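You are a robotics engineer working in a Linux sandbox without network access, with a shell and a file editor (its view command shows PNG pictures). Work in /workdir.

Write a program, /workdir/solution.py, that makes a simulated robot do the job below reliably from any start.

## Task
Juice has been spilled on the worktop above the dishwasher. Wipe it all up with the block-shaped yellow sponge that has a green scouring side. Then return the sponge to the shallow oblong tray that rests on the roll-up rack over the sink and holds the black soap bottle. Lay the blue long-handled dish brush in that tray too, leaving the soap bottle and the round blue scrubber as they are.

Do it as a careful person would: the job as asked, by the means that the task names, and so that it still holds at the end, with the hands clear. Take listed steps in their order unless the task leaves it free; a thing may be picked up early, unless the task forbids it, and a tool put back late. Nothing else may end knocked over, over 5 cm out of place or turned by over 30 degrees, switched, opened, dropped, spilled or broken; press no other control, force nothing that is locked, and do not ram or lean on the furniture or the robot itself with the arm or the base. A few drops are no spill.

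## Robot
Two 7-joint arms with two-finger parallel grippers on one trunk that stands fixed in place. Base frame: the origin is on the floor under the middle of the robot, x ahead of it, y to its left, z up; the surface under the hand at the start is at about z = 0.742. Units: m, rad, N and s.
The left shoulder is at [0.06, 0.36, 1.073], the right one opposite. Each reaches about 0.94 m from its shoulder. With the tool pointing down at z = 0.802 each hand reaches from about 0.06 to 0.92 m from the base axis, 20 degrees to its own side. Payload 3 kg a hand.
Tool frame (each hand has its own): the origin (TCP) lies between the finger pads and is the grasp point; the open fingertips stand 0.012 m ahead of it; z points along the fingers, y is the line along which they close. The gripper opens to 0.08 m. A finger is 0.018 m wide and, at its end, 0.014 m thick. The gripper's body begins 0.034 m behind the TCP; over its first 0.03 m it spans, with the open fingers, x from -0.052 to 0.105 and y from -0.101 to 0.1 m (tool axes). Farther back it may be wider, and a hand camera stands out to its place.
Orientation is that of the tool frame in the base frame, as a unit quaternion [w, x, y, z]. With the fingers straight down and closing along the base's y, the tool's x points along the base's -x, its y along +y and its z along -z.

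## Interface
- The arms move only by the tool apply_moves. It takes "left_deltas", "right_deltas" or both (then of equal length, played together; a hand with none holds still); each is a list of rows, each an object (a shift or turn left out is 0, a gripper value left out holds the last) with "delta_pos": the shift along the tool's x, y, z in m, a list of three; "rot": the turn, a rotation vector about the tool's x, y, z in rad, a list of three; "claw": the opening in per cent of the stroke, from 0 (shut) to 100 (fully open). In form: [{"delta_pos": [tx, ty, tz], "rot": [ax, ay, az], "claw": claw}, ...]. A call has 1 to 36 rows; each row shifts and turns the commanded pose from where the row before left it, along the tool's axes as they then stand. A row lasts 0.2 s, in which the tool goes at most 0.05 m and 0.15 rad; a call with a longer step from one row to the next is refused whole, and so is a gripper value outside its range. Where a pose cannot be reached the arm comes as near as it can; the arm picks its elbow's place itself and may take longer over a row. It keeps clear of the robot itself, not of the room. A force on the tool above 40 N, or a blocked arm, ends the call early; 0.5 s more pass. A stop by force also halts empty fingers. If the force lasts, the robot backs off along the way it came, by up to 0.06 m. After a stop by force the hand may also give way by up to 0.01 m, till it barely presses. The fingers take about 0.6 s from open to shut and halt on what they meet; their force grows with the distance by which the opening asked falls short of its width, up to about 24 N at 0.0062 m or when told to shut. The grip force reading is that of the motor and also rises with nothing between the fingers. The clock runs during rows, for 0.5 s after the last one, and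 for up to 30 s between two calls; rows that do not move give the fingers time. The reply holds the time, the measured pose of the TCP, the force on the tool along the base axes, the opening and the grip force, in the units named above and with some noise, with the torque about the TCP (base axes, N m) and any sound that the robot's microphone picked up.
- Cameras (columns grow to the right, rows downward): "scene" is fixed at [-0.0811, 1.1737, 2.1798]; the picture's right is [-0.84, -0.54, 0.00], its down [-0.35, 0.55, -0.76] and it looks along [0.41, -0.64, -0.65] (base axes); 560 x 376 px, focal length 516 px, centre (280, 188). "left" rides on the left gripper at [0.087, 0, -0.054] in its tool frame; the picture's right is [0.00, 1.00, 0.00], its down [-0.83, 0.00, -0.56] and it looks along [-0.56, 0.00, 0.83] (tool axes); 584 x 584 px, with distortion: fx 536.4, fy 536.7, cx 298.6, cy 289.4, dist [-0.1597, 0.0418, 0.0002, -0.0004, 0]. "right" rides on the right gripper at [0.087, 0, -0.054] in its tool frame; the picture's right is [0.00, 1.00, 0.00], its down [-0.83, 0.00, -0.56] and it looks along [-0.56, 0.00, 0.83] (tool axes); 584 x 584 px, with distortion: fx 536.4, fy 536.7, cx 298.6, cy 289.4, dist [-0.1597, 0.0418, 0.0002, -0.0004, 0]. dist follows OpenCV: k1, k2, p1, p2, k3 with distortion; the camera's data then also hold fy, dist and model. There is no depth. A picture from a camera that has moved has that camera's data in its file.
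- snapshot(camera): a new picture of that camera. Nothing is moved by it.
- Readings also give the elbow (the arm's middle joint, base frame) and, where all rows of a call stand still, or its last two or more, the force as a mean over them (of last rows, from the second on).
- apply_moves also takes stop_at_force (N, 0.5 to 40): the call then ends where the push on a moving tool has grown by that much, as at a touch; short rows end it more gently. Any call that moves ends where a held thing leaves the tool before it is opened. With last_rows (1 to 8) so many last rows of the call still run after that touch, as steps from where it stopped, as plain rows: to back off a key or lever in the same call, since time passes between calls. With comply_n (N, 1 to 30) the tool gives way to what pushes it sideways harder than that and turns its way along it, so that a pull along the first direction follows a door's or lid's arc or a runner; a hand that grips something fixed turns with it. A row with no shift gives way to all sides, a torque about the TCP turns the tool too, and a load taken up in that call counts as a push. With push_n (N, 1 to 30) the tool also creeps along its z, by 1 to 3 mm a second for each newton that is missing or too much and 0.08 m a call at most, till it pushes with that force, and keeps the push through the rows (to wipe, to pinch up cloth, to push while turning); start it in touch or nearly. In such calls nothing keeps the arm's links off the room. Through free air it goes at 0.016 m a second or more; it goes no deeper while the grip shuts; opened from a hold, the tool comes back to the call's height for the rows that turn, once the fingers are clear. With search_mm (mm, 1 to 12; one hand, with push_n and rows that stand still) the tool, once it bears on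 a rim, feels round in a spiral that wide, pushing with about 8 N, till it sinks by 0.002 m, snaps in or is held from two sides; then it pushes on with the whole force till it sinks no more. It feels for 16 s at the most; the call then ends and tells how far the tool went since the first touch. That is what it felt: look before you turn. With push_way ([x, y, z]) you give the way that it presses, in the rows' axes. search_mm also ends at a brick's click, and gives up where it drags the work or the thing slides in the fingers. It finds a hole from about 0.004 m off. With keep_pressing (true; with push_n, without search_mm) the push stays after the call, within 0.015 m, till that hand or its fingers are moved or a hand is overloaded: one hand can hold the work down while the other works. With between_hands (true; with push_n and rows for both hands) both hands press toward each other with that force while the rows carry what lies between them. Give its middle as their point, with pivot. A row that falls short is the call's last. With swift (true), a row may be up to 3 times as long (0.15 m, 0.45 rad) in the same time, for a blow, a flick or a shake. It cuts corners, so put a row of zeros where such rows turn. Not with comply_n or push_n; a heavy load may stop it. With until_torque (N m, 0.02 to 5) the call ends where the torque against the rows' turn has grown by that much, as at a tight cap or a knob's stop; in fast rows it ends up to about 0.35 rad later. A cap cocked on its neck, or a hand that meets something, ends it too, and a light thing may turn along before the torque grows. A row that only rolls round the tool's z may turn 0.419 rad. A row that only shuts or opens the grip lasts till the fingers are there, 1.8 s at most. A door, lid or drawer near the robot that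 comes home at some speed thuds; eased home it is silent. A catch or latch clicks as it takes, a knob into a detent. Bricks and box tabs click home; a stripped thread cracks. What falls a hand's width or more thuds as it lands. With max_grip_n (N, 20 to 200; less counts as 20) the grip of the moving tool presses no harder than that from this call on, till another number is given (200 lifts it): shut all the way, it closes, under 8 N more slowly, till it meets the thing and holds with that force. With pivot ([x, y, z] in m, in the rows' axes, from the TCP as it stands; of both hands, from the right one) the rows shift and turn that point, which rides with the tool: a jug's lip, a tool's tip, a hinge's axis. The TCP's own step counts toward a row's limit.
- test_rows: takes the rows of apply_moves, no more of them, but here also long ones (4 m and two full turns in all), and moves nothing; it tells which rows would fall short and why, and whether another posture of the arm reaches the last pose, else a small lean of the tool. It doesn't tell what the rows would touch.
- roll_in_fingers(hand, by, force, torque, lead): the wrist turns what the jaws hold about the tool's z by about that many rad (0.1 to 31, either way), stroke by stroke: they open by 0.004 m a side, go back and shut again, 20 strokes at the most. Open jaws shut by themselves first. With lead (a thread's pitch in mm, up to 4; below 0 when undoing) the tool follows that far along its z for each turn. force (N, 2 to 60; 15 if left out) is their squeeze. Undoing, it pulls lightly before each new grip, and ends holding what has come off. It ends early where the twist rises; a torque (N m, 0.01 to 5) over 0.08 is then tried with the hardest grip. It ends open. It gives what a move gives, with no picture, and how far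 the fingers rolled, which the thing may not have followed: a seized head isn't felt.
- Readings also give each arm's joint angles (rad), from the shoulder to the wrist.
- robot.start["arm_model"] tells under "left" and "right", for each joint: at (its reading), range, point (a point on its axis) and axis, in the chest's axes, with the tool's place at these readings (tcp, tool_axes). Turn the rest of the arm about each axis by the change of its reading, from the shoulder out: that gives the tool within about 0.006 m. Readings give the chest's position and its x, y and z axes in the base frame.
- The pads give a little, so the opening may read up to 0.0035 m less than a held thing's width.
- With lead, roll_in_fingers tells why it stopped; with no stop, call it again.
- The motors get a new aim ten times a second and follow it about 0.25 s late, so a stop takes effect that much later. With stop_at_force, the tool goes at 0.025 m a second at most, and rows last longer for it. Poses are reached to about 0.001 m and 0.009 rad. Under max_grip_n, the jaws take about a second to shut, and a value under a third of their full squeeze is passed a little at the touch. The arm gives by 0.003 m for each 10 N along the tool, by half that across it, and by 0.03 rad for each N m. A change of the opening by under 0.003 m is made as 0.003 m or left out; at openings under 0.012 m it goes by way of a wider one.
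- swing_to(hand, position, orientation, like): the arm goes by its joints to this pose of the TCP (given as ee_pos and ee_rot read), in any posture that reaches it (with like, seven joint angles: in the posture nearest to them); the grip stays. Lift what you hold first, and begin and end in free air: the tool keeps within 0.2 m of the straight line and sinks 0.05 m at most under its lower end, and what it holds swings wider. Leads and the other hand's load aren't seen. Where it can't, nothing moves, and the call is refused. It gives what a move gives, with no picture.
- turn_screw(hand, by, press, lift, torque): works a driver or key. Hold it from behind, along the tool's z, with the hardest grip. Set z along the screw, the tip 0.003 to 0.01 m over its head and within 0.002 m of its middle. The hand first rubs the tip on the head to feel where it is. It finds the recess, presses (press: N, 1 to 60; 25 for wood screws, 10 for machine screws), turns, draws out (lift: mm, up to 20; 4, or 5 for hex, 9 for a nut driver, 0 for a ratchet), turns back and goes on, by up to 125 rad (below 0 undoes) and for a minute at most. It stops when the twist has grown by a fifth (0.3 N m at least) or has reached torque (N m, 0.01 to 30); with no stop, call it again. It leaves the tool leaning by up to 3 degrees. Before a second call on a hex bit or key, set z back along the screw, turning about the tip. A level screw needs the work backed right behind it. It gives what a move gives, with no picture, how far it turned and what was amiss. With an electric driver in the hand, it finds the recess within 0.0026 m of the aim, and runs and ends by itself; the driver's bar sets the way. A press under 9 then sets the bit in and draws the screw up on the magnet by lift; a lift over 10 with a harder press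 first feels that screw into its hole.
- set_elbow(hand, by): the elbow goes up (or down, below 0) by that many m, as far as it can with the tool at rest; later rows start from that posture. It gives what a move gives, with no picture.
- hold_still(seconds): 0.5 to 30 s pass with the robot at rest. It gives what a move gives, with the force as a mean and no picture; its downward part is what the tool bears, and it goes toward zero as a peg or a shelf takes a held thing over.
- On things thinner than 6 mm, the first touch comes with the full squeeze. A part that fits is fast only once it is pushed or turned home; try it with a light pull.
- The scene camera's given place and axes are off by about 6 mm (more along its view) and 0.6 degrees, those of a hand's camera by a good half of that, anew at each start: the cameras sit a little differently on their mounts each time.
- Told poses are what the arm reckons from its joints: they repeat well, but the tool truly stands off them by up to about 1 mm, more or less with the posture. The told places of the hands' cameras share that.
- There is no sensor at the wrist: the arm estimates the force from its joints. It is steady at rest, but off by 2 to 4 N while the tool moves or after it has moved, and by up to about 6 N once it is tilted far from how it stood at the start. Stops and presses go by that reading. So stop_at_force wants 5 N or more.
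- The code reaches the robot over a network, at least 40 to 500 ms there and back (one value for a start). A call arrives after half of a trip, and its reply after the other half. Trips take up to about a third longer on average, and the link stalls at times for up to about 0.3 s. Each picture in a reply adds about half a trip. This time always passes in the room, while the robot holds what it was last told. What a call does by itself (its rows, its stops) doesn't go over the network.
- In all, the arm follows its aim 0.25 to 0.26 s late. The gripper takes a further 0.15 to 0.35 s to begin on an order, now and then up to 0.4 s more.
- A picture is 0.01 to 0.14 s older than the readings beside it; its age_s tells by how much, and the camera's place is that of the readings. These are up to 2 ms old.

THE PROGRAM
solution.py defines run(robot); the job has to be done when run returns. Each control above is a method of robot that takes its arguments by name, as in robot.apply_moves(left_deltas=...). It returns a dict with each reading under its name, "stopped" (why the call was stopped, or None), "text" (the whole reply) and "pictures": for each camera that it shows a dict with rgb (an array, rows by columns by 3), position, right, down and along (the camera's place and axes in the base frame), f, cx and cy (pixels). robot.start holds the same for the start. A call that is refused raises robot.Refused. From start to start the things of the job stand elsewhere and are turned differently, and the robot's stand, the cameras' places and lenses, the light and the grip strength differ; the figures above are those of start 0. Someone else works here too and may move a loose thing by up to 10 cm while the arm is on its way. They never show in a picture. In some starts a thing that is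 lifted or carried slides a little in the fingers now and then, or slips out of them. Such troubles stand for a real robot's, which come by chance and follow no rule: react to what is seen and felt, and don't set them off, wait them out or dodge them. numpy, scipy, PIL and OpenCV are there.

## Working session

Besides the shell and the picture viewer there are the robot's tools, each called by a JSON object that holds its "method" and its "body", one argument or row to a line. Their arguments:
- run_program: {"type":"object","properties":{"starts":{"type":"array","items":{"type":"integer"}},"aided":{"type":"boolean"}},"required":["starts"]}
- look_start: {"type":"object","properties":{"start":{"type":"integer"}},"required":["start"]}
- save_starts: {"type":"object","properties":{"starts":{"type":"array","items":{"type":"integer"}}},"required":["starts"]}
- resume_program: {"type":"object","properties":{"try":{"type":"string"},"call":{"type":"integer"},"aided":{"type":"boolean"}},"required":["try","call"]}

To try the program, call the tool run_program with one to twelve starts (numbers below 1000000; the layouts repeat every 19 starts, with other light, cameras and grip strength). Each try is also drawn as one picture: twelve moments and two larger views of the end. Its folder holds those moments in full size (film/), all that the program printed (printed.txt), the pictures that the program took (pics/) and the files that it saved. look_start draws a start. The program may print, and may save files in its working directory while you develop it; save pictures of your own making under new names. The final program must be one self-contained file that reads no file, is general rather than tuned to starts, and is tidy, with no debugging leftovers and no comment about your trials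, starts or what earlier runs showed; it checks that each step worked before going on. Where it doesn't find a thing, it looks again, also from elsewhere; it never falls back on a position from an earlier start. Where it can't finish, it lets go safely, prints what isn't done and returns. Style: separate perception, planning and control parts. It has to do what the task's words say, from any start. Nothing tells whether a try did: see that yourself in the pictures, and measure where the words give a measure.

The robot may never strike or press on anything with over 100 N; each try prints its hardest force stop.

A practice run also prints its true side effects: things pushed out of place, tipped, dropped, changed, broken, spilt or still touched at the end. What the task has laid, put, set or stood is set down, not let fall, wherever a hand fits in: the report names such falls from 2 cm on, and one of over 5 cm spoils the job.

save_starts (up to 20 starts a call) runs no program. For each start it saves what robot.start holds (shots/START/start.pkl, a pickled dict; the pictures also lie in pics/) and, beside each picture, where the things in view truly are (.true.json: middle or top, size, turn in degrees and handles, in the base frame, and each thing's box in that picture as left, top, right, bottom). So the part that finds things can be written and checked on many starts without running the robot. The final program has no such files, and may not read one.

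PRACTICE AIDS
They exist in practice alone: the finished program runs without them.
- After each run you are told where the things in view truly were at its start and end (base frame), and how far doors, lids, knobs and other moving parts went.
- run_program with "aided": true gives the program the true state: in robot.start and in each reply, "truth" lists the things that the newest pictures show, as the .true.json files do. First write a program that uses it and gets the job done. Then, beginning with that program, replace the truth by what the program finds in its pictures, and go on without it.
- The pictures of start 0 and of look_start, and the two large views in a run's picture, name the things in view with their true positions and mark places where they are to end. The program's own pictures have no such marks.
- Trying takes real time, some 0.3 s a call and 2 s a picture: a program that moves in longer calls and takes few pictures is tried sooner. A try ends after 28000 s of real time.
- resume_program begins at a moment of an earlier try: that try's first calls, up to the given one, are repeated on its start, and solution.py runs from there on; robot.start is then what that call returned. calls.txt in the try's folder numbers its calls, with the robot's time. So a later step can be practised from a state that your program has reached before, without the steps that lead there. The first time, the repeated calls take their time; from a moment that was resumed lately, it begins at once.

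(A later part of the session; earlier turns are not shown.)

```bash
cd /workdir && ls -la . src dev runs 2>/dev/null && cat src/a_geometry.py
```

```text
.:
total 40
drwxr-xr-x  9 agent agent 4096 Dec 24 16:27 .
drwxr-xr-x 22 root  root  4096 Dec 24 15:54 ..
drwxr-xr-x  2 agent agent 4096 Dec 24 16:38 dev
drwxr-xr-x  2 agent agent 4096 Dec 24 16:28 out
drwxr-xr-x  2 agent agent 4096 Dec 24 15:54 pics
drwxr-xr-x  7 agent agent 4096 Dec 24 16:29 runs
drwxr-xr-x 21 agent agent 4096 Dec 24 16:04 shots
-rw-r--r--  1 agent agent 3666 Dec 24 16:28 solution.py
drwxr-xr-x  2 agent agent 4096 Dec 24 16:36 src
drwxr-xr-x  3 agent agent 4096 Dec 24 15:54 start0

dev:
total 64
drwxr-xr-x 2 agent agent 4096 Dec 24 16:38 .
drwxr-xr-x 9 agent agent 4096 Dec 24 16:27 ..
-rw-r--r-- 1 agent agent  759 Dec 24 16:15 cam.py
-rw-r--r-- 1 agent agent  936 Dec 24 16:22 colors.py
-rw-r--r-- 1 agent agent 1077 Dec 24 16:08 e1.py
-rw-r--r-- 1 agent agent 1339 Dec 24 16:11 e2.py
-rw-r--r-- 1 agent agent 1719 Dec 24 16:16 e3.py
-rw-r--r-- 1 agent agent 1702 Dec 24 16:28 e4.py
-rw-r--r-- 1 agent agent 1982 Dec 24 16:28 fitscr.py
-rw-r--r-- 1 agent agent 3265 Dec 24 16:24 fitshape.py
-rw-r--r-- 1 agent agent 1964 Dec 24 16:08 lib0.py
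-rw-r--r-- 1 agent agent  685 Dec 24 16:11 mont.py
-rw-r--r-- 1 agent agent 1361 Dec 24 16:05 sheet.py
-rw-r--r-- 1 agent agent  943 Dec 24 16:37 t_fing.py
-rw-r--r-- 1 agent agent 2682 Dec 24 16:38 t_pad.py
-rw-r--r-- 1 agent agent 2039 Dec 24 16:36 t_perc.py

runs:
total 28
drwxr-xr-x 7 agent agent 4096 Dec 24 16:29 .
drwxr-xr-x 9 agent agent 4096 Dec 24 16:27 ..
drwxr-xr-x 3 agent agent 4096 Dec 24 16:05 002_start1
drwxr-xr-x 4 agent agent 4096 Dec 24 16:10 003_start0
drwxr-xr-x 4 agent agent 4096 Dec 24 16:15 004_start0
drwxr-xr-x 4 agent agent 4096 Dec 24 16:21 005_start0
drwxr-xr-x 4 agent agent 4096 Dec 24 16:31 006_start0

src:
total 32
drwxr-xr-x 2 agent agent  4096 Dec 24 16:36 .
drwxr-xr-x 9 agent agent  4096 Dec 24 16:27 ..
-rw-r--r-- 1 agent agent  7641 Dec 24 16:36 a_geometry.py
-rw-r--r-- 1 agent agent 15031 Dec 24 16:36 b_perception.py
"""Wipe up spilled juice with the sponge, then lay the sponge and the dish brush in the tray.

Parts: geometry and shapes, perception, planning, control, and the job that ties them together.
Lengths are in metres, angles in radians; poses are 4 x 4 matrices in the base frame.
"""
import itertools
from dataclasses import dataclass, field
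from functools import lru_cache

import cv2
import numpy as np
from scipy import ndimage
from scipy.optimize import least_squares
from scipy.spatial import ConvexHull
from scipy.spatial.transform import Rotation

# ======================================================================================
# Geometry and shapes
# ======================================================================================

UP = np.array([0.0, 0.0, 1.0])
FINGERS_DOWN = np.diag([-1.0, 1.0, -1.0])
STROKE = 0.08

USUAL_WORKTOP_HEIGHT = 0.915        # first guess only; the height is measured in each run
USABLE_WORKTOP_DEPTH = 0.52         # from the wall, with a safe margin to the front edge
TRAY_HALF = np.array([0.185, 0.091])
TRAY_FLOOR_HALF = np.array([0.174, 0.080])
TRAY_FLOOR_ABOVE_WORKTOP = 0.017
TRAY_DEPTH = 0.015
SPONGE_HALF = np.array([0.055, 0.033, 0.014])
SCRUBBER_RADIUS = 0.054
TOWEL_STAND_RADIUS = 0.075


def turn(axis, angle):
    return Rotation.from_rotvec(angle * np.eye(3)["xyz".index(axis)]).as_matrix()


def make_pose(position=(0.0, 0.0, 0.0), rotation=np.eye(3)):
    pose = np.eye(4)
    pose[:3, :3], pose[:3, 3] = rotation, position
    return pose


def transform(pose, points):
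    """Points carried by one pose, or by each of a stack of poses."""
    moved = np.atleast_2d(points) @ np.swapaxes(pose[..., :3, :3], -1, -2) + pose[..., None, :3, 3]
    return moved[..., 0, :] if np.ndim(points) == 1 else moved


def shifted(pose, offset):
    return make_pose(pose[:3, 3] + offset, pose[:3, :3])


def heading(pose):
    return np.arctan2(pose[1, 0], pose[0, 0])


def wrapped(angle, middle=0.0):
    return (angle - middle + np.pi) % (2 * np.pi) - np.pi + middle


def angle_between(pose, other):
    return Rotation.from_matrix(pose[:3, :3].T @ other[:3, :3]).magnitude()


def ring(centre, radius, pitch=0.0, count=16):
    """A circle whose axis leans from z toward x by pitch."""
    angles = np.linspace(0, 2 * np.pi, count, endpoint=False)
    flat = radius * np.column_stack([np.cos(angles), np.sin(angles), np.zeros(count)])
    return flat @ turn("y", pitch).T + centre


class Solid:
    """A convex body: the hull of its corner points."""

    def __init__(self, *corners):
        self.corners = np.vstack(corners)
        hull = ConvexHull(self.corners)
        self.triangles = hull.simplices
        self.planes = np.unique(hull.equations.round(6), axis=0)
        self.low, self.high = self.corners.min(0), self.corners.max(0)

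    def at(self, pose):
        return Solid(transform(pose, self.corners))

    def distance(self, points):
        """A lower bound of each point's distance from the body, negative inside."""
        return (points @ self.planes[:, :3].T + self.planes[:, 3]).max(-1)

    def skin(self, spacing):
        """The corners, and points spread over the faces."""
        weights = np.array([(i, j, 24 - i - j) for i in range(25) for j in range(25 - i)]) / 24
        dense = (weights @ self.corners[self.triangles]).reshape(-1, 3)
        keep = np.unique(np.floor(dense / spacing), axis=0, return_index=True)[1]
        return np.vstack([self.corners, dense[keep]])


def box(xs, ys, zs):
    return Solid(list(itertools.product(xs, ys, zs)))


def cylinder(foot, radius, height):
    return Solid(ring(foot, radius), ring(foot + height * UP, radius))


class Shape:
    """A thing made of convex parts. Each attitude is a rotation in which it lies at rest."""

    def __init__(self, name, colour, parts, core, attitudes=(np.eye(3),), period=2 * np.pi):
        self.name, self.colour, self.parts = name, colour, parts
        self.core = np.array(core)          # middle of its bulkiest part
        self.attitudes = attitudes
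        self.period = period                # the turn about z after which it looks the same
        self.corners = np.vstack([part.corners for part in parts])
        self.skin = np.vstack([part.skin(0.016) for part in parts])
        self.middle = (self.corners.min(0) + self.corners.max(0)) / 2
        self.radius = np.linalg.norm(self.corners - self.middle, axis=1).max()

    def resting(self, core_xy, rotation, support_z):
        """Its pose with this rotation, the core over core_xy and the lowest point on the support."""
        height = support_z - (self.corners @ rotation[2]).min()
        return make_pose([*(core_xy - (rotation @ self.core)[:2]), height], rotation)

    def bottom(self, pose):
        return transform(pose, self.corners)[:, 2].min()

    def solids(self, pose):
        return [part.at(pose) for part in self.parts]


def sponge_shape():
    """Origin in the middle, x along its length."""
    rounding = 0.011
    arcs = [ring((sx * (SPONGE_HALF[0] - rounding), sy * (SPONGE_HALF[1] - rounding), z), radius, count=12)
            for sx in (-1, 1) for sy in (-1, 1)
            for z, radius in ((-SPONGE_HALF[2], rounding - 0.001), (SPONGE_HALF[2], rounding - 0.001))]
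    points = np.vstack(arcs)
    return Shape("sponge", "sponge", [Solid(points[ConvexHull(points).vertices])], (0, 0, 0),
                 attitudes=(np.eye(3), turn("x", np.pi / 2)), period=np.pi)


def brush_shape():
    """Standing on its bristles: origin under the head, x along the handle."""
    lean = 0.093

    def head(height, radius):
        return ring(0.003 * UP + height * turn("y", lean)[:, 2], radius, lean)

    spine = [(0.012, 0.054, 0.007, 0.0), (0.078, 0.049, 0.0065, 0.2), (0.116, 0.038, 0.0068, 0.35),
             (0.173, 0.0125, 0.0058, 0.45), (0.188, 0.004, 0.0035, 0.5)]
    sections = [ring((x, 0, z), radius, np.pi / 2 + slope, 8) for x, z, radius, slope in spine]
    parts = [Solid(head(0.0, 0.029), head(0.039, 0.021)),
             Solid(head(0.039, 0.0235), head(0.049, 0.023), head(0.054, 0.014)),
             Solid(*sections[0:2]), Solid(*sections[1:3]), Solid(*sections[2:5])]
    on_side = [turn("y", 0.12) @ turn("x", roll) for roll in (-1.7, 1.7)]
    on_back = turn("y", 0.1) @ turn("x", np.pi)
    return Shape("dish brush", "blue", parts, (0.003, 0, 0.033), attitudes=(np.eye(3), *on_side, on_back))


def scrubber_shape():
    """Origin under the middle, x along its loop handle."""
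    body = Solid(ring((0, 0, 0), 0.05, count=24), ring((0, 0, 0.048), SCRUBBER_RADIUS, count=24))
    loop = Solid([(x, y, z) for y in (-0.008, 0.008) for side in (-1, 1)
                  for x, z in ((0.047 * side, 0.05), (0.045 * side, 0.075), (0.028 * side, 0.094))])
    return Shape("scrubber", "blue", [body, loop], (0, 0, 0.04), period=np.pi)


SPONGE, BRUSH, SCRUBBER = sponge_shape(), brush_shape(), scrubber_shape()


def finger_solids(opening, swell=0.0):
    """The two fingers in the tool frame."""
    return [Solid([(x, side * y, z) for x in (-0.009 - swell, 0.009 + swell)
                   for z, thickness in ((0.012 + swell, 0.014), (-0.034, 0.026))
                   for y in (opening / 2 - swell, opening / 2 + thickness + swell)])
            for side in (-1, 1)]


HAND_BODY = [box((-0.052, 0.035), (-0.101, 0.101), (-0.1, -0.034)),
             box((0.0, 0.105), (-0.035, 0.035), (-0.08, -0.034)),
             cylinder(-0.26 * UP, 0.06, 0.16)]


@lru_cache(maxsize=None)
def hand_skin(opening):
    return np.vstack([solid.skin(0.012) for solid in finger_solids(opening)]
                     + [solid.skin(0.022) for solid in HAND_BODY])
```

```bash
cd /workdir && cat src/b_perception.py
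```

```text
# ======================================================================================
# Perception
# ======================================================================================

SLIDE_AND_TURN = (0, 1, 5)          # free parameters of a fit: shifts x, y, z, turns x, y, z
ALL_FREE = (0, 1, 2, 3, 4, 5)


def disc(radius):
    size = 2 * max(1, int(round(radius))) + 1
    return cv2.getStructuringElement(cv2.MORPH_ELLIPSE, (size, size))


def morph(mask, operation, radius):
    return cv2.morphologyEx(mask.astype(np.uint8), operation, disc(radius)) > 0


def blobs(mask, min_area):
    """Connected pieces of a mask, the largest first."""
    count, labels, stats, _ = cv2.connectedComponentsWithStats(mask.astype(np.uint8))
    areas = stats[:, cv2.CC_STAT_AREA]
    return [labels == i for i in sorted(range(1, count), key=lambda i: -areas[i]) if areas[i] >= min_area]


class View:
    """One picture, undistorted, with the place of its camera."""

    def __init__(self, picture):
        self.origin = np.array(picture["position"], float)
        self.axes = np.array([picture["right"], picture["down"], picture["along"]], float)
        self.focal = np.array([picture["f"], picture.get("fy", picture["f"])])
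        pad = 30 if "dist" in picture else 0
        self.centre = np.array([picture["cx"], picture["cy"]]) + pad
        height, width = picture["rgb"].shape[:2]
        given, padded = (np.array([[self.focal[0], 0, cx], [0, self.focal[1], cy], [0, 0, 1]])
                         for cx, cy in (self.centre - pad, self.centre))
        us, vs = cv2.initUndistortRectifyMap(given, np.array(picture.get("dist", [0.0] * 5), float), None, padded,
                                             (width + 2 * pad, height + 2 * pad), cv2.CV_32FC1)
        rgb = cv2.remap(picture["rgb"], us, vs, cv2.INTER_LINEAR, borderMode=cv2.BORDER_REPLICATE)
        self.rgb = cv2.GaussianBlur(rgb.astype(np.float32) / 255, (0, 0), 0.7)
        self.visible = (us > 1) & (us < width - 2) & (vs > 1) & (vs < height - 2)
        self.hue, self.saturation, self.value = cv2.split(cv2.cvtColor(self.rgb, cv2.COLOR_RGB2HSV))
        self.masks = {}

    def depth(self, points):
        return (points - self.origin) @ self.axes[2]

    def project(self, points):
        local = (points - self.origin) @ self.axes.T
        return local[..., :2] / np.maximum(local[..., 2:], 0.01) * self.focal + self.centre

    def scale(self, point):
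        """Pixels per metre at the point."""
        return self.focal[0] / max(self.depth(point), 0.03)

    def on_plane(self, pixels, z):
        flat = (np.asarray(pixels, float) - self.centre) / self.focal
        rays = flat @ self.axes[:2] + self.axes[2]
        return self.origin + rays * (z - self.origin[2]) / np.minimum(rays[..., 2:], -1e-3)

    def sample(self, image, points):
        """The image's values where a two-dimensional array of points appears; zero outside."""
        pixels = self.project(points).astype(np.float32)
        return cv2.remap(image.astype(np.float32), pixels[..., 0], pixels[..., 1], cv2.INTER_LINEAR)

    def sees(self, points):
        return self.sample(self.visible, points) > 0.99

    def draw(self, corner_sets):
        """The silhouette of convex bodies."""
        canvas = np.zeros(self.visible.shape, np.uint8)
        for corners in corner_sets:
            if self.depth(corners).max() > 0.02:
                outline = cv2.convexHull(np.round(self.project(corners) * 4).astype(np.int32))
                cv2.fillConvexPoly(canvas, outline, 1, shift=2)
        return canvas > 0

    def hide(self, corner_sets, margin):
        """Leave the pixels that these bodies cover out of account."""
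        self.visible &= ~morph(self.draw(corner_sets), cv2.MORPH_DILATE, margin)

    def hued(self, low, high, saturation):
        return (self.hue > low) & (self.hue < high) & (self.saturation > saturation) & (self.value > 0.06)

    def mask(self, colour):
        if colour not in self.masks:
            mask = morph(self.hued(180, 216, 0.42), cv2.MORPH_OPEN, 1)
            if colour == "sponge":
                scrubber_stripe = morph(mask, cv2.MORPH_CLOSE, 15)
                green = morph(self.hued(110, 158, 0.45), cv2.MORPH_OPEN, 1)
                yellow = morph(self.hued(41, 110, 0.58), cv2.MORPH_OPEN, 1) & ~scrubber_stripe
                mask = ndimage.binary_propagation(green, mask=morph(green | yellow, cv2.MORPH_CLOSE, 2))
            self.masks[colour] = mask
        return self.masks[colour] & self.visible


def outline_distance(polygons, pixels):
    """Signed distance of pixels from the outline of the hulls of these point sets."""
    distances = []
    for points in polygons:
        hull = points[cv2.convexHull(points.astype(np.float32), returnPoints=False)[:, 0]]
        edges = np.roll(hull, -1, axis=0) - hull
        normals = edges[:, ::-1] * [1, -1] / (np.linalg.norm(edges, axis=1, keepdims=True) + 1e-9)
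        distances.append((pixels @ normals.T - (hull * normals).sum(1)).max(1))
    return np.min(distances, axis=0)


class Silhouette:
    """The pixels of a thing's colour that one view shows around a guessed pose."""

    def __init__(self, view, shape, pose):
        self.view, self.shape = view, shape
        self.scale = view.scale(transform(pose, shape.core))
        near = ndimage.distance_transform_edt(~self.drawn(pose)) < 0.025 * self.scale
        closed = morph(view.mask(shape.colour), cv2.MORPH_CLOSE, min(0.003 * self.scale, 22))
        self.mask = ndimage.binary_fill_holes(closed) & view.visible & near
        inner = morph(view.visible & near, cv2.MORPH_ERODE, 2)
        edge = np.argwhere(self.mask & ~morph(self.mask, cv2.MORPH_ERODE, 1) & inner)[:, ::-1]
        self.edge = edge[::max(1, len(edge) // 150)].astype(float)
        self.gap = ndimage.distance_transform_edt(view.visible & ~self.mask)

    def drawn(self, pose):
        return self.view.draw([transform(pose, part.corners) for part in self.shape.parts])

    def residuals(self, pose):
        """Misfits in millimetres: of the seen edge from the model's, and of the model from the seen pixels."""
        polygons = [self.view.project(transform(pose, part.corners)) for part in self.shape.parts]
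        spill = ndimage.map_coordinates(self.gap, np.vstack(polygons).T[::-1], order=1, mode="nearest")
        edges = outline_distance(polygons, self.edge) + 0.5
        return np.concatenate([edges, spill]) * 1000 / self.scale

    def overlap(self, pose):
        """Shared and joint area of the model's and the seen silhouette, in square metres."""
        drawn = self.drawn(pose) & self.view.visible
        return np.array([(drawn & self.mask).sum(), (drawn | self.mask).sum()]) / self.scale ** 2


@dataclass
class Sighting:
    pose: np.ndarray
    match: float        # shared over joint area of the silhouettes
    area: float         # shared area


def fit(shape, views, pose, free, axes=np.eye(3), stiffness=0.02):
    """Refine a pose until the shape's outline matches what the views show of its colour."""
    def varied(start, values):
        step = np.zeros(6)
        step[list(free)] = values
        spin = Rotation.from_rotvec(axes @ step[3:] / 100).as_matrix()
        pivot = transform(start, shape.core)
        return make_pose(pivot - spin @ pivot + axes @ step[:3] / 1000, spin) @ start

    silhouettes = []
    for tolerance in (6.0, 1.0):
        silhouettes = [Silhouette(view, shape, pose) for view in views]
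        seen = [silhouette for silhouette in silhouettes if len(silhouette.edge) > 12]
        if not seen:
            return Sighting(pose, 0.0, 0.0)
        result = least_squares(
            lambda values: np.concatenate([s.residuals(varied(pose, values - 1)) for s in seen]
                                          + [stiffness * (values - 1)]),
            np.ones(len(free)), loss="cauchy", f_scale=tolerance, diff_step=None, x_scale=10.0,
            ftol=1e-3, xtol=1e-3, max_nfev=40, jac="2-point")
        pose = varied(pose, result.x - 1)
    shared, joint = sum(silhouette.overlap(pose) for silhouette in silhouettes)
    return Sighting(pose, shared / max(joint, 1e-9), shared)


def guesses(shape, view, support_z, attitudes, allowed):
    """Rough poses that would explain the coloured blobs of a view, the likeliest first."""
    mask = morph(view.mask(shape.colour), cv2.MORPH_CLOSE, 3)
    scored = []
    for blob in blobs(mask, 25)[:5]:
        thickness = ndimage.distance_transform_edt(blob)
        pixel = np.argwhere(thickness > 0.8 * thickness.max()).mean(0)[::-1]
        core = view.on_plane(pixel, support_z + shape.core[2] - shape.corners[:, 2].min())
        if not allowed(core):
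            continue
        reach = int(2 * shape.radius * view.scale(core))
        window = tuple(slice(max(int(c) - reach, 0), int(c) + reach) for c in pixel[::-1])
        for attitude, yaw in itertools.product(attitudes, np.arange(0, shape.period, np.pi / 12)):
            pose = shape.resting(core[:2], turn("z", yaw) @ attitude, support_z)
            drawn = (view.draw([transform(pose, part.corners) for part in shape.parts]) & view.visible)[window]
            scored.append(((drawn & mask[window]).sum() / max((drawn | blob[window]).sum(), 1), pose))
    return [pose for _, pose in sorted(scored, key=lambda item: -item[0])]


def spot(shape, views, support_z, allowed):
    """The best rough sighting that any one of the views gives, or None."""
    sightings = [fit(shape, [view], pose, SLIDE_AND_TURN) for view in views
                 for pose in guesses(shape, view, support_z, shape.attitudes[:1], allowed)[:2]]
    sightings = [s for s in sightings if s.match > 0.4 and allowed(transform(s.pose, shape.core))]
    return max(sightings, key=lambda s: s.match ** 2 * s.area, default=None)


def measure(shape, views, support_z, allowed):
    """The full pose from close views; unusual attitudes are tried where the usual one fits badly."""
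    best = None
    for attitude in shape.attitudes:
        for pose in [p for view in views for p in guesses(shape, view, support_z, [attitude], allowed)[:2]]:
            sighting = fit(shape, views, fit(shape, views, pose, SLIDE_AND_TURN).pose, ALL_FREE)
            if best is None or sighting.match > best.match:
                best = sighting
            if best.match > (0.9 if shape is SPONGE else 0.82):
                return best
    return best


def plane_grid(centre, half, spacing, yaw=0.0):
    """A level grid of points; rows run along the yawed x."""
    xs, ys = np.meshgrid(*(np.arange(-h, h + spacing / 2, spacing) for h in half), indexing="ij")
    return np.stack([xs, ys, np.zeros_like(xs)], axis=-1) @ turn("z", yaw).T + centre


def find_tray(views, scrubber_at, floor_z):
    """The tray's pose (middle of its floor, x toward the wall) from its bright rim around the scrubber."""
    spacing, centre = 0.001, np.array([*scrubber_at[:2], floor_z + TRAY_DEPTH])
    along, across = np.round((TRAY_HALF - 0.003) / spacing).astype(int)

    def rim_evidence(yaw):
        grid = plane_grid(centre, 2 * TRAY_HALF - 0.04, spacing, yaw)
        ends, sides = np.zeros((2, *grid.shape[:2]))
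        for view in views:
            bright = cv2.GaussianBlur(np.log(view.sample(view.value, grid) + 0.05), (0, 0), 1.0)
            clear = morph(view.sees(grid) & (view.sample(view.saturation, grid) < 0.45), cv2.MORPH_ERODE, 6)
            for axis, total in enumerate((ends, sides)):
                beside = np.maximum(np.roll(bright, 5, axis), np.roll(bright, -5, axis))
                total += np.clip(bright - beside, -0.05, 0.12) * clear
        ends = ndimage.uniform_filter1d(ends, 2 * across - 20, axis=1)
        sides = ndimage.uniform_filter1d(sides, 2 * along - 20, axis=0)
        score = (ends[:-2 * along, across:-across] + 0.5 * ends[2 * along:, across:-across]
                 + sides[along:-along, :-2 * across] + sides[along:-along, 2 * across:]) / len(views)
        i, j = np.unravel_index(score.argmax(), score.shape)
        return score[i, j], yaw, grid[i + along, j + across]

    _, rough_yaw, _ = max((rim_evidence(yaw) for yaw in np.arange(-0.3, 0.31, 0.03)), key=lambda r: r[0])
    score, yaw, middle = max((rim_evidence(rough_yaw + yaw) for yaw in np.arange(-0.02, 0.021, 0.005)),
                             key=lambda r: r[0])
    return Sighting(make_pose([*middle[:2], floor_z], turn("z", yaw)), score, 0.0)


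def find_bottle(views, tray):
    """The foot of the black bottle: the place in the tray above which the views are dark."""
    feet = plane_grid(tray[:3, 3], TRAY_FLOOR_HALF - 0.025, 0.005, heading(tray))
    dark, seen = np.zeros((2, *feet.shape[:2]))
    for view, height, side in itertools.product(views, (0.05, 0.09, 0.13), (-0.025, 0.0, 0.025)):
        points = feet + height * UP + side * tray[:3, 1]
        open_view = view.sees(points) & (view.sample(view.mask("blue") & (view.value > 0.3), points) < 0.5)
        dark += open_view * (view.sample(view.value, points) < 0.25)
        seen += open_view
    share = dark / (seen + 3)
    return feet[share > 0.9 * share.max()].mean(0) if share.max() > 0.4 else None


def find_towel_stand(views, worktop_z, area):
    """The foot of the paper towel stand, from the golden wire ring that it stands on, or None."""
    spacing = 0.003
    grid = area + 0.006 * UP
    radius = TOWEL_STAND_RADIUS / spacing
    kernel = np.hypot(*np.mgrid[-35:36, -35:36])
    kernel = (np.abs(kernel - radius) < 2).astype(np.float32)
    votes, nearness = np.zeros((2, *grid.shape[:2]))
    for view in views:
        gold = view.hued(36, 52, 0.5) & view.visible & ~morph(view.mask("sponge"), cv2.MORPH_DILATE, 5)
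        gold = morph(view.sample(gold, grid) > 0.3, cv2.MORPH_DILATE, 1)
        votes += cv2.filter2D(gold.astype(np.float32), -1, kernel / kernel.sum())
    best = np.unravel_index(votes.argmax(), votes.shape)
    return np.array([*grid[best][:2], worktop_z]), votes[best]


def find_juice(view, grid, min_area):
    """Points of a level grid at which the view shows brown liquid amid the pale worktop."""
    spacing = np.linalg.norm(grid[0, 1] - grid[0, 0])
    logs = np.log(view.sample(view.rgb, grid) + 0.02)
    seen = view.sees(grid)
    pale = seen & (view.sample(view.saturation, grid) < 0.36) & (view.sample(view.value, grid) > 0.3)
    if pale.sum() < 100:
        return np.empty((0, 3))
    redder, yellower = (tint - np.median(tint[pale])
                        for tint in (logs[..., 0] - logs[..., 1], logs[..., 1] - logs[..., 2]))
    brown = seen & (redder > 0.12) & (redder < 0.45) & (yellower > 0.1) & (yellower < 2.3 * redder)
    found = np.zeros_like(brown)
    for blob in blobs(morph(brown, cv2.MORPH_OPEN, 1), min_area / spacing ** 2):
        around = seen & morph(blob, cv2.MORPH_DILATE, 0.008 / spacing) & ~morph(blob, cv2.MORPH_DILATE, 0.003 / spacing)
        if around.any() and pale[around].mean() > 0.5 and np.median(redder[blob]) - np.median(redder[around]) > 0.12:
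            found |= blob
    return grid[found]
```

```bash
cd /workdir && cat dev/lib0.py dev/t_pad.py dev/t_perc.py dev/sheet.py dev/mont.py
```

```text
import numpy as np, cv2, pickle, time
from scipy.spatial.transform import Rotation as Rot
DOWN=np.diag([-1.,1.,-1.])
def rz(a): return Rot.from_rotvec([0,0,a]).as_matrix()
def ry(a): return Rot.from_rotvec([0,a,0]).as_matrix()
def ori(yaw=0,lean=0): return rz(yaw)@ry(-lean)@DOWN
class Bot:
    def __init__(s,robot):
        s.r=robot; s.last=robot.start; s.n=0
    def pose(s,h):
        q=s.last[h+'_ee_rot']
        return np.array(s.last[h+'_ee_pos']),Rot.from_quat([q[1],q[2],q[3],q[0]]).as_matrix()
    def rows(s,h,wps,step=0.04,turn=0.12,claw=None):
        p,R=s.pose(h); rows=[]
        for (p1,R1) in wps:
            p1=np.array(p1,float); R1=R if R1 is None else R1
            w=Rot.from_matrix(R.T@R1).as_rotvec()
            n=max(1,int(np.ceil(max(np.linalg.norm(p1-p)/step,np.linalg.norm(w)/turn))))
            d=(p1-p)/n; dR=Rot.from_rotvec(w/n).as_matrix()
            for i in range(n):
                r={'delta_pos':(R.T@d).tolist(),'rot':(w/n).tolist()}
                if claw is not None: r['claw']=claw
                rows.append(r); R=R@dR
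            p=p1
        return rows
    def call(s,h,rows,tag='',**kw):
        for i in range(0,len(rows),36):
            t=time.time()
            s.last=s.r.apply_moves(**{h+'_deltas':rows[i:i+36]},**kw)
            L=s.last
            print(tag,'t',L['time_s'],'pos',L[h+'_ee_pos'],'F',L[h+'_force'],'T',L[h+'_torque'],'w',L[h+'_gripper_width'],'g',L[h+'_grip_force'],'stop',L['stopped'],'pics',list(L.get('pictures',{})),round(time.time()-t,1))
            if L['stopped']: break
        return s.last
    def go(s,h,p,R=None,tag='',step=0.04,claw=None,**kw):
        return s.call(h,s.rows(h,[(p,R)],step=step,claw=claw),tag,**kw)
    def snap(s,cam,name):
        r=s.r.snapshot(camera=cam)
        pickle.dump(r,open(name+'.pkl','wb'))
        return r
def thing(rep,name):
    t=rep['truth']
    if isinstance(t,dict): t=t['things']
    return [x for x in t if x['name']==name][0]
import sys; sys.path.insert(0,'dev')
from t_perc import *
np.set_printoptions(precision=4,suppress=True)
def toolview(d,h):
    p=dict(d['pictures'][h]); Ti=np.linalg.inv(tool(d,h))
    p['position']=transform(Ti,p['position'])
    for k in('right','down','along'): p[k]=Ti[:3,:3]@p[k]
    return View(p)
def pads(s):
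    t,zt,zm,zb,zf,zg,xf=s
    return [np.array([(0.009,sd*(0.04+t),zt),(0.009,sd*0.04,zt),(0.009,sd*(0.04+t),zm),(0.009,sd*0.0405,zb),(-xf,sd*0.04,zf),(-xf,sd*0.04,zg)]) for sd in(-1,1)]
s0=np.array([0.008,0.009,-0.004,-0.012,0.002,-0.002,0.009])
D=[]
for s in range(19):
    d=load(s)
    for h in('left','right'):
        v=toolview(d,h); dr=v.draw(pads(s0)); thr=1.5*np.median(v.value[dr&v.visible])+0.04
        m=morph(v.value<thr,cv2.MORPH_OPEN,5)&v.visible
        near=morph(dr,cv2.MORPH_DILATE,35); m&=near
        e=np.argwhere(m&~morph(m,cv2.MORPH_ERODE,1)&morph(v.visible&near,cv2.MORPH_ERODE,2))[::8,::-1].astype(float)
        D.append((s,h,v,e))
def r1(sh,o,v,e): return outline_distance([v.project(p+o) for p in pads(sh)],e)+0.5
O=np.zeros((len(D),3)); sh=s0
for it in range(6):
    for i,(s,h,v,e) in enumerate(D):
        O[i]=least_squares(lambda o:r1(sh,o,v,e),O[i],loss='cauchy',f_scale=6 if it<2 else 2,x_scale=1e-3).x
    m=O.mean(0); O-=m
    sh=least_squares(lambda x:np.concatenate([r1(x,O[i],D[i][2],D[i][3]) for i in range(len(D))]),sh,loss='cauchy',f_scale=3,x_scale=1e-3).x
    print(m,sh)
print(O.std(0), abs(O).max(0))
ims=[]
for i,(s,h,v,e) in enumerate(D[:12]):
    im=(v.rgb*255).astype(np.uint8)
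    for p in pads(sh): cv2.polylines(im,[cv2.convexHull(np.round(v.project(p+O[i])).astype(np.int32))],True,(255,0,0),1)
    for q in e: im[int(q[1]),int(q[0])]=(0,255,0)
    ims.append(np.hstack([im[440:640,:190],im[440:640,-190:]]))
cv2.imwrite('out/m.png',np.vstack([np.hstack(ims[i*4:i*4+4]) for i in range(3)])[...,::-1])
np.set_printoptions(precision=1,suppress=True)
E0=[];E1=[]
for i,(s,h,v,e) in enumerate(D):
    d=load(s); t={x['name']:x for x in truth(s)}; sp=np.array(t['sponge']['centre']); off=sp-[0.58,0.35,0.929]
    V=views(d)[h]; es=[]
    for k in (0,1):
        V.origin=V.origin-k*tool(d,h)[:3,:3]@O[i]
        if h=='left': T=make_pose(sp,turn('z',np.radians(92))); f=fit(SPONGE,[V],T,SLIDE_AND_TURN)
        else: T=make_pose(off+[0.778,-0.138,0.932],turn('z',np.radians(-78))); f=fit(SCRUBBER,[V],T,SLIDE_AND_TURN)
        es.append((f.pose-T)[:2,3]*1e3)
    if f.match>0.8: E0.append(np.r_[es[0],h=='left']); E1.append(np.r_[es[1],h=='left'])
for E_ in(np.array(E0),np.array(E1)):
    for k in(0,1): print('mean',E_[E_[:,2]==k,:2].mean(0),'sd',E_[E_[:,2]==k,:2].std(0),'max',abs(E_[E_[:,2]==k,:2]).max(0))
import sys,time; sys.path.insert(0,'dev')
from sheet import load,truth
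exec(open('src/a_geometry.py').read()+open('src/b_perception.py').read())
np.set_printoptions(precision=1,suppress=True)
def tool(d,h):
    q=d[h+'_ee_rot']; return make_pose(d[h+'_ee_pos'],Rotation.from_quat(q,scalar_first=True).as_matrix())
def views(d):
    V={c:View(p) for c,p in d['pictures'].items()}
    for h in ('left','right'):
        V[h].hide([transform(tool(d,h),f.corners) for f in finger_solids(0.08,0.004)],3)
    return V
ok=lambda p: 0.3<p[0]<1.2 and -0.5<p[1]<0.75
if __name__=='__main__':
  for s in range(19):
    d=load(s); t={x['name']:x for x in truth(s)}; V=views(d)
    sp=np.array(t['sponge']['centre']); off=sp-[0.58,0.35,0.929]
    t0=time.time()
    a=spot(SPONGE,V.values(),0.915,ok); sc=spot(SCRUBBER,V.values(),0.932,ok)
    tr=find_tray([V['right']],sc.pose[:3,3],0.932); bo=find_bottle([V['right'],V['scene']],tr.pose)
    for v in V.values(): v.hide([transform(sc.pose,p.corners) for p in SCRUBBER.parts],6)
    b=spot(BRUSH,V.values(),0.915,ok)
    br=t['dish brush']; ya=np.radians(br['yaw'])+np.pi; head=np.array(br['centre'])-0.082*np.array([np.cos(ya),np.sin(ya),0])
    tw,vt=find_towel_stand([V['left'],V['scene']],0.915,plane_grid(tr.pose[:3,3]*[1,1,0]+[-0.07,0.5,0.915],(0.27,0.4),0.003))
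    g=plane_grid(tr.pose[:3,3]*[1,1,0]+[-0.08,0.46,0.915],(0.28,0.33),0.002)
    js=[find_juice(V[c],g,3e-4) for c in('scene','left')]
    print(s,'sp',(a.pose[:2,3]-sp[:2])*1e3,'%.2f'%a.match,'br',(b.pose[:2,3]-head[:2])*1e3,'%.0f %.2f'%(np.degrees(wrapped(heading(b.pose)-ya)),b.match),
      'sc',(sc.pose[:2,3]-off[:2]-[0.778,-0.138])*1e3,'%.2f'%sc.match,'tr',(tr.pose[:2,3]-off[:2]-[0.757,-0.153])*1e3,'%.1f %.2f'%(np.degrees(heading(tr.pose)),tr.match),
      'bo',None if bo is None else np.round((bo-off-[0.892,-0.16,0])[:2]*1e3),'tw',np.round((tw-off-[0.866,0.562,0])[:2]*1e3),'%.2f'%vt,'j',[(len(j)*4//100,np.round((j.mean(0)-off-[0.524,0.165,0])[:2]*1e3).tolist()) if len(j) else 0 for j in js],'%.1fs'%(time.time()-t0))
import pickle,json,numpy as np,cv2,sys
def load(s): return pickle.load(open(f'/workdir/shots/{s}/start.pkl','rb'))
def truth(s): return json.load(open(f'/workdir/shots/{s}/pics/000_scene.true.json'))['things']
if __name__=='__main__':
    for cam in ['scene','left','right']:
        ims=[]
        for s in range(19):
            im=load(s)['pictures'][cam]['rgb'].copy()
            if cam!='scene': im=cv2.resize(im,(380,380),interpolation=cv2.INTER_AREA)
            cv2.putText(im,str(s),(5,25),0,0.8,(255,0,0),2)
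            ims.append(im)
        ims.append(ims[0]*0)
        if cam=='scene':
            for k in range(2):
                sub=ims[k*10:(k+1)*10]+[ims[0]*0]*2
                cv2.imwrite(f'out/sheet_{cam}{k}.png',np.vstack([np.hstack(sub[i*3:i*3+3]) for i in range(4)])[...,::-1])
        else:
            cv2.imwrite(f'out/sheet_{cam}.png',np.vstack([np.hstack(ims[i*5:i*5+5]) for i in range(4)])[...,::-1])
    for s in range(19):
        d=load(s); t=truth(s)
        print(s,'L',d['left_ee_pos'],'R',d['right_ee_pos'],d['chest position'],d['pictures']['scene']['position'])
        for x in t:
            if x['name']!='rack rod': print('    ',{k:v for k,v in x.items() if k not in('box','moves','axis','shut_open','now')})
        print('    rods',sorted([x['centre'] for x in t if x['name']=='rack rod'],key=lambda c:c[1])[::5])
import sys,cv2,numpy as np
def mont(files,out,cols=4,size=None):
    ims=[]
    for f in files:
        im=cv2.imread(f)
        if size: im=cv2.resize(im,(size,int(size*im.shape[0]/im.shape[1])),interpolation=cv2.INTER_AREA)
        cv2.putText(im,f.split('/')[-1][:-4],(4,16),0,0.5,(0,0,255),1)
        ims.append(im)
    H=max(i.shape[0] for i in ims); W=max(i.shape[1] for i in ims)
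    rows=(len(ims)+cols-1)//cols
    M=np.zeros((rows*H,cols*W,3),np.uint8)
    for k,i in enumerate(ims): M[k//cols*H:k//cols*H+i.shape[0],k%cols*W:k%cols*W+i.shape[1]]=i
    cv2.imwrite(out,M)
if __name__=='__main__':
    mont(sys.argv[3:],'/workdir/out/m.png',int(sys.argv[1]),int(sys.argv[2]))
```

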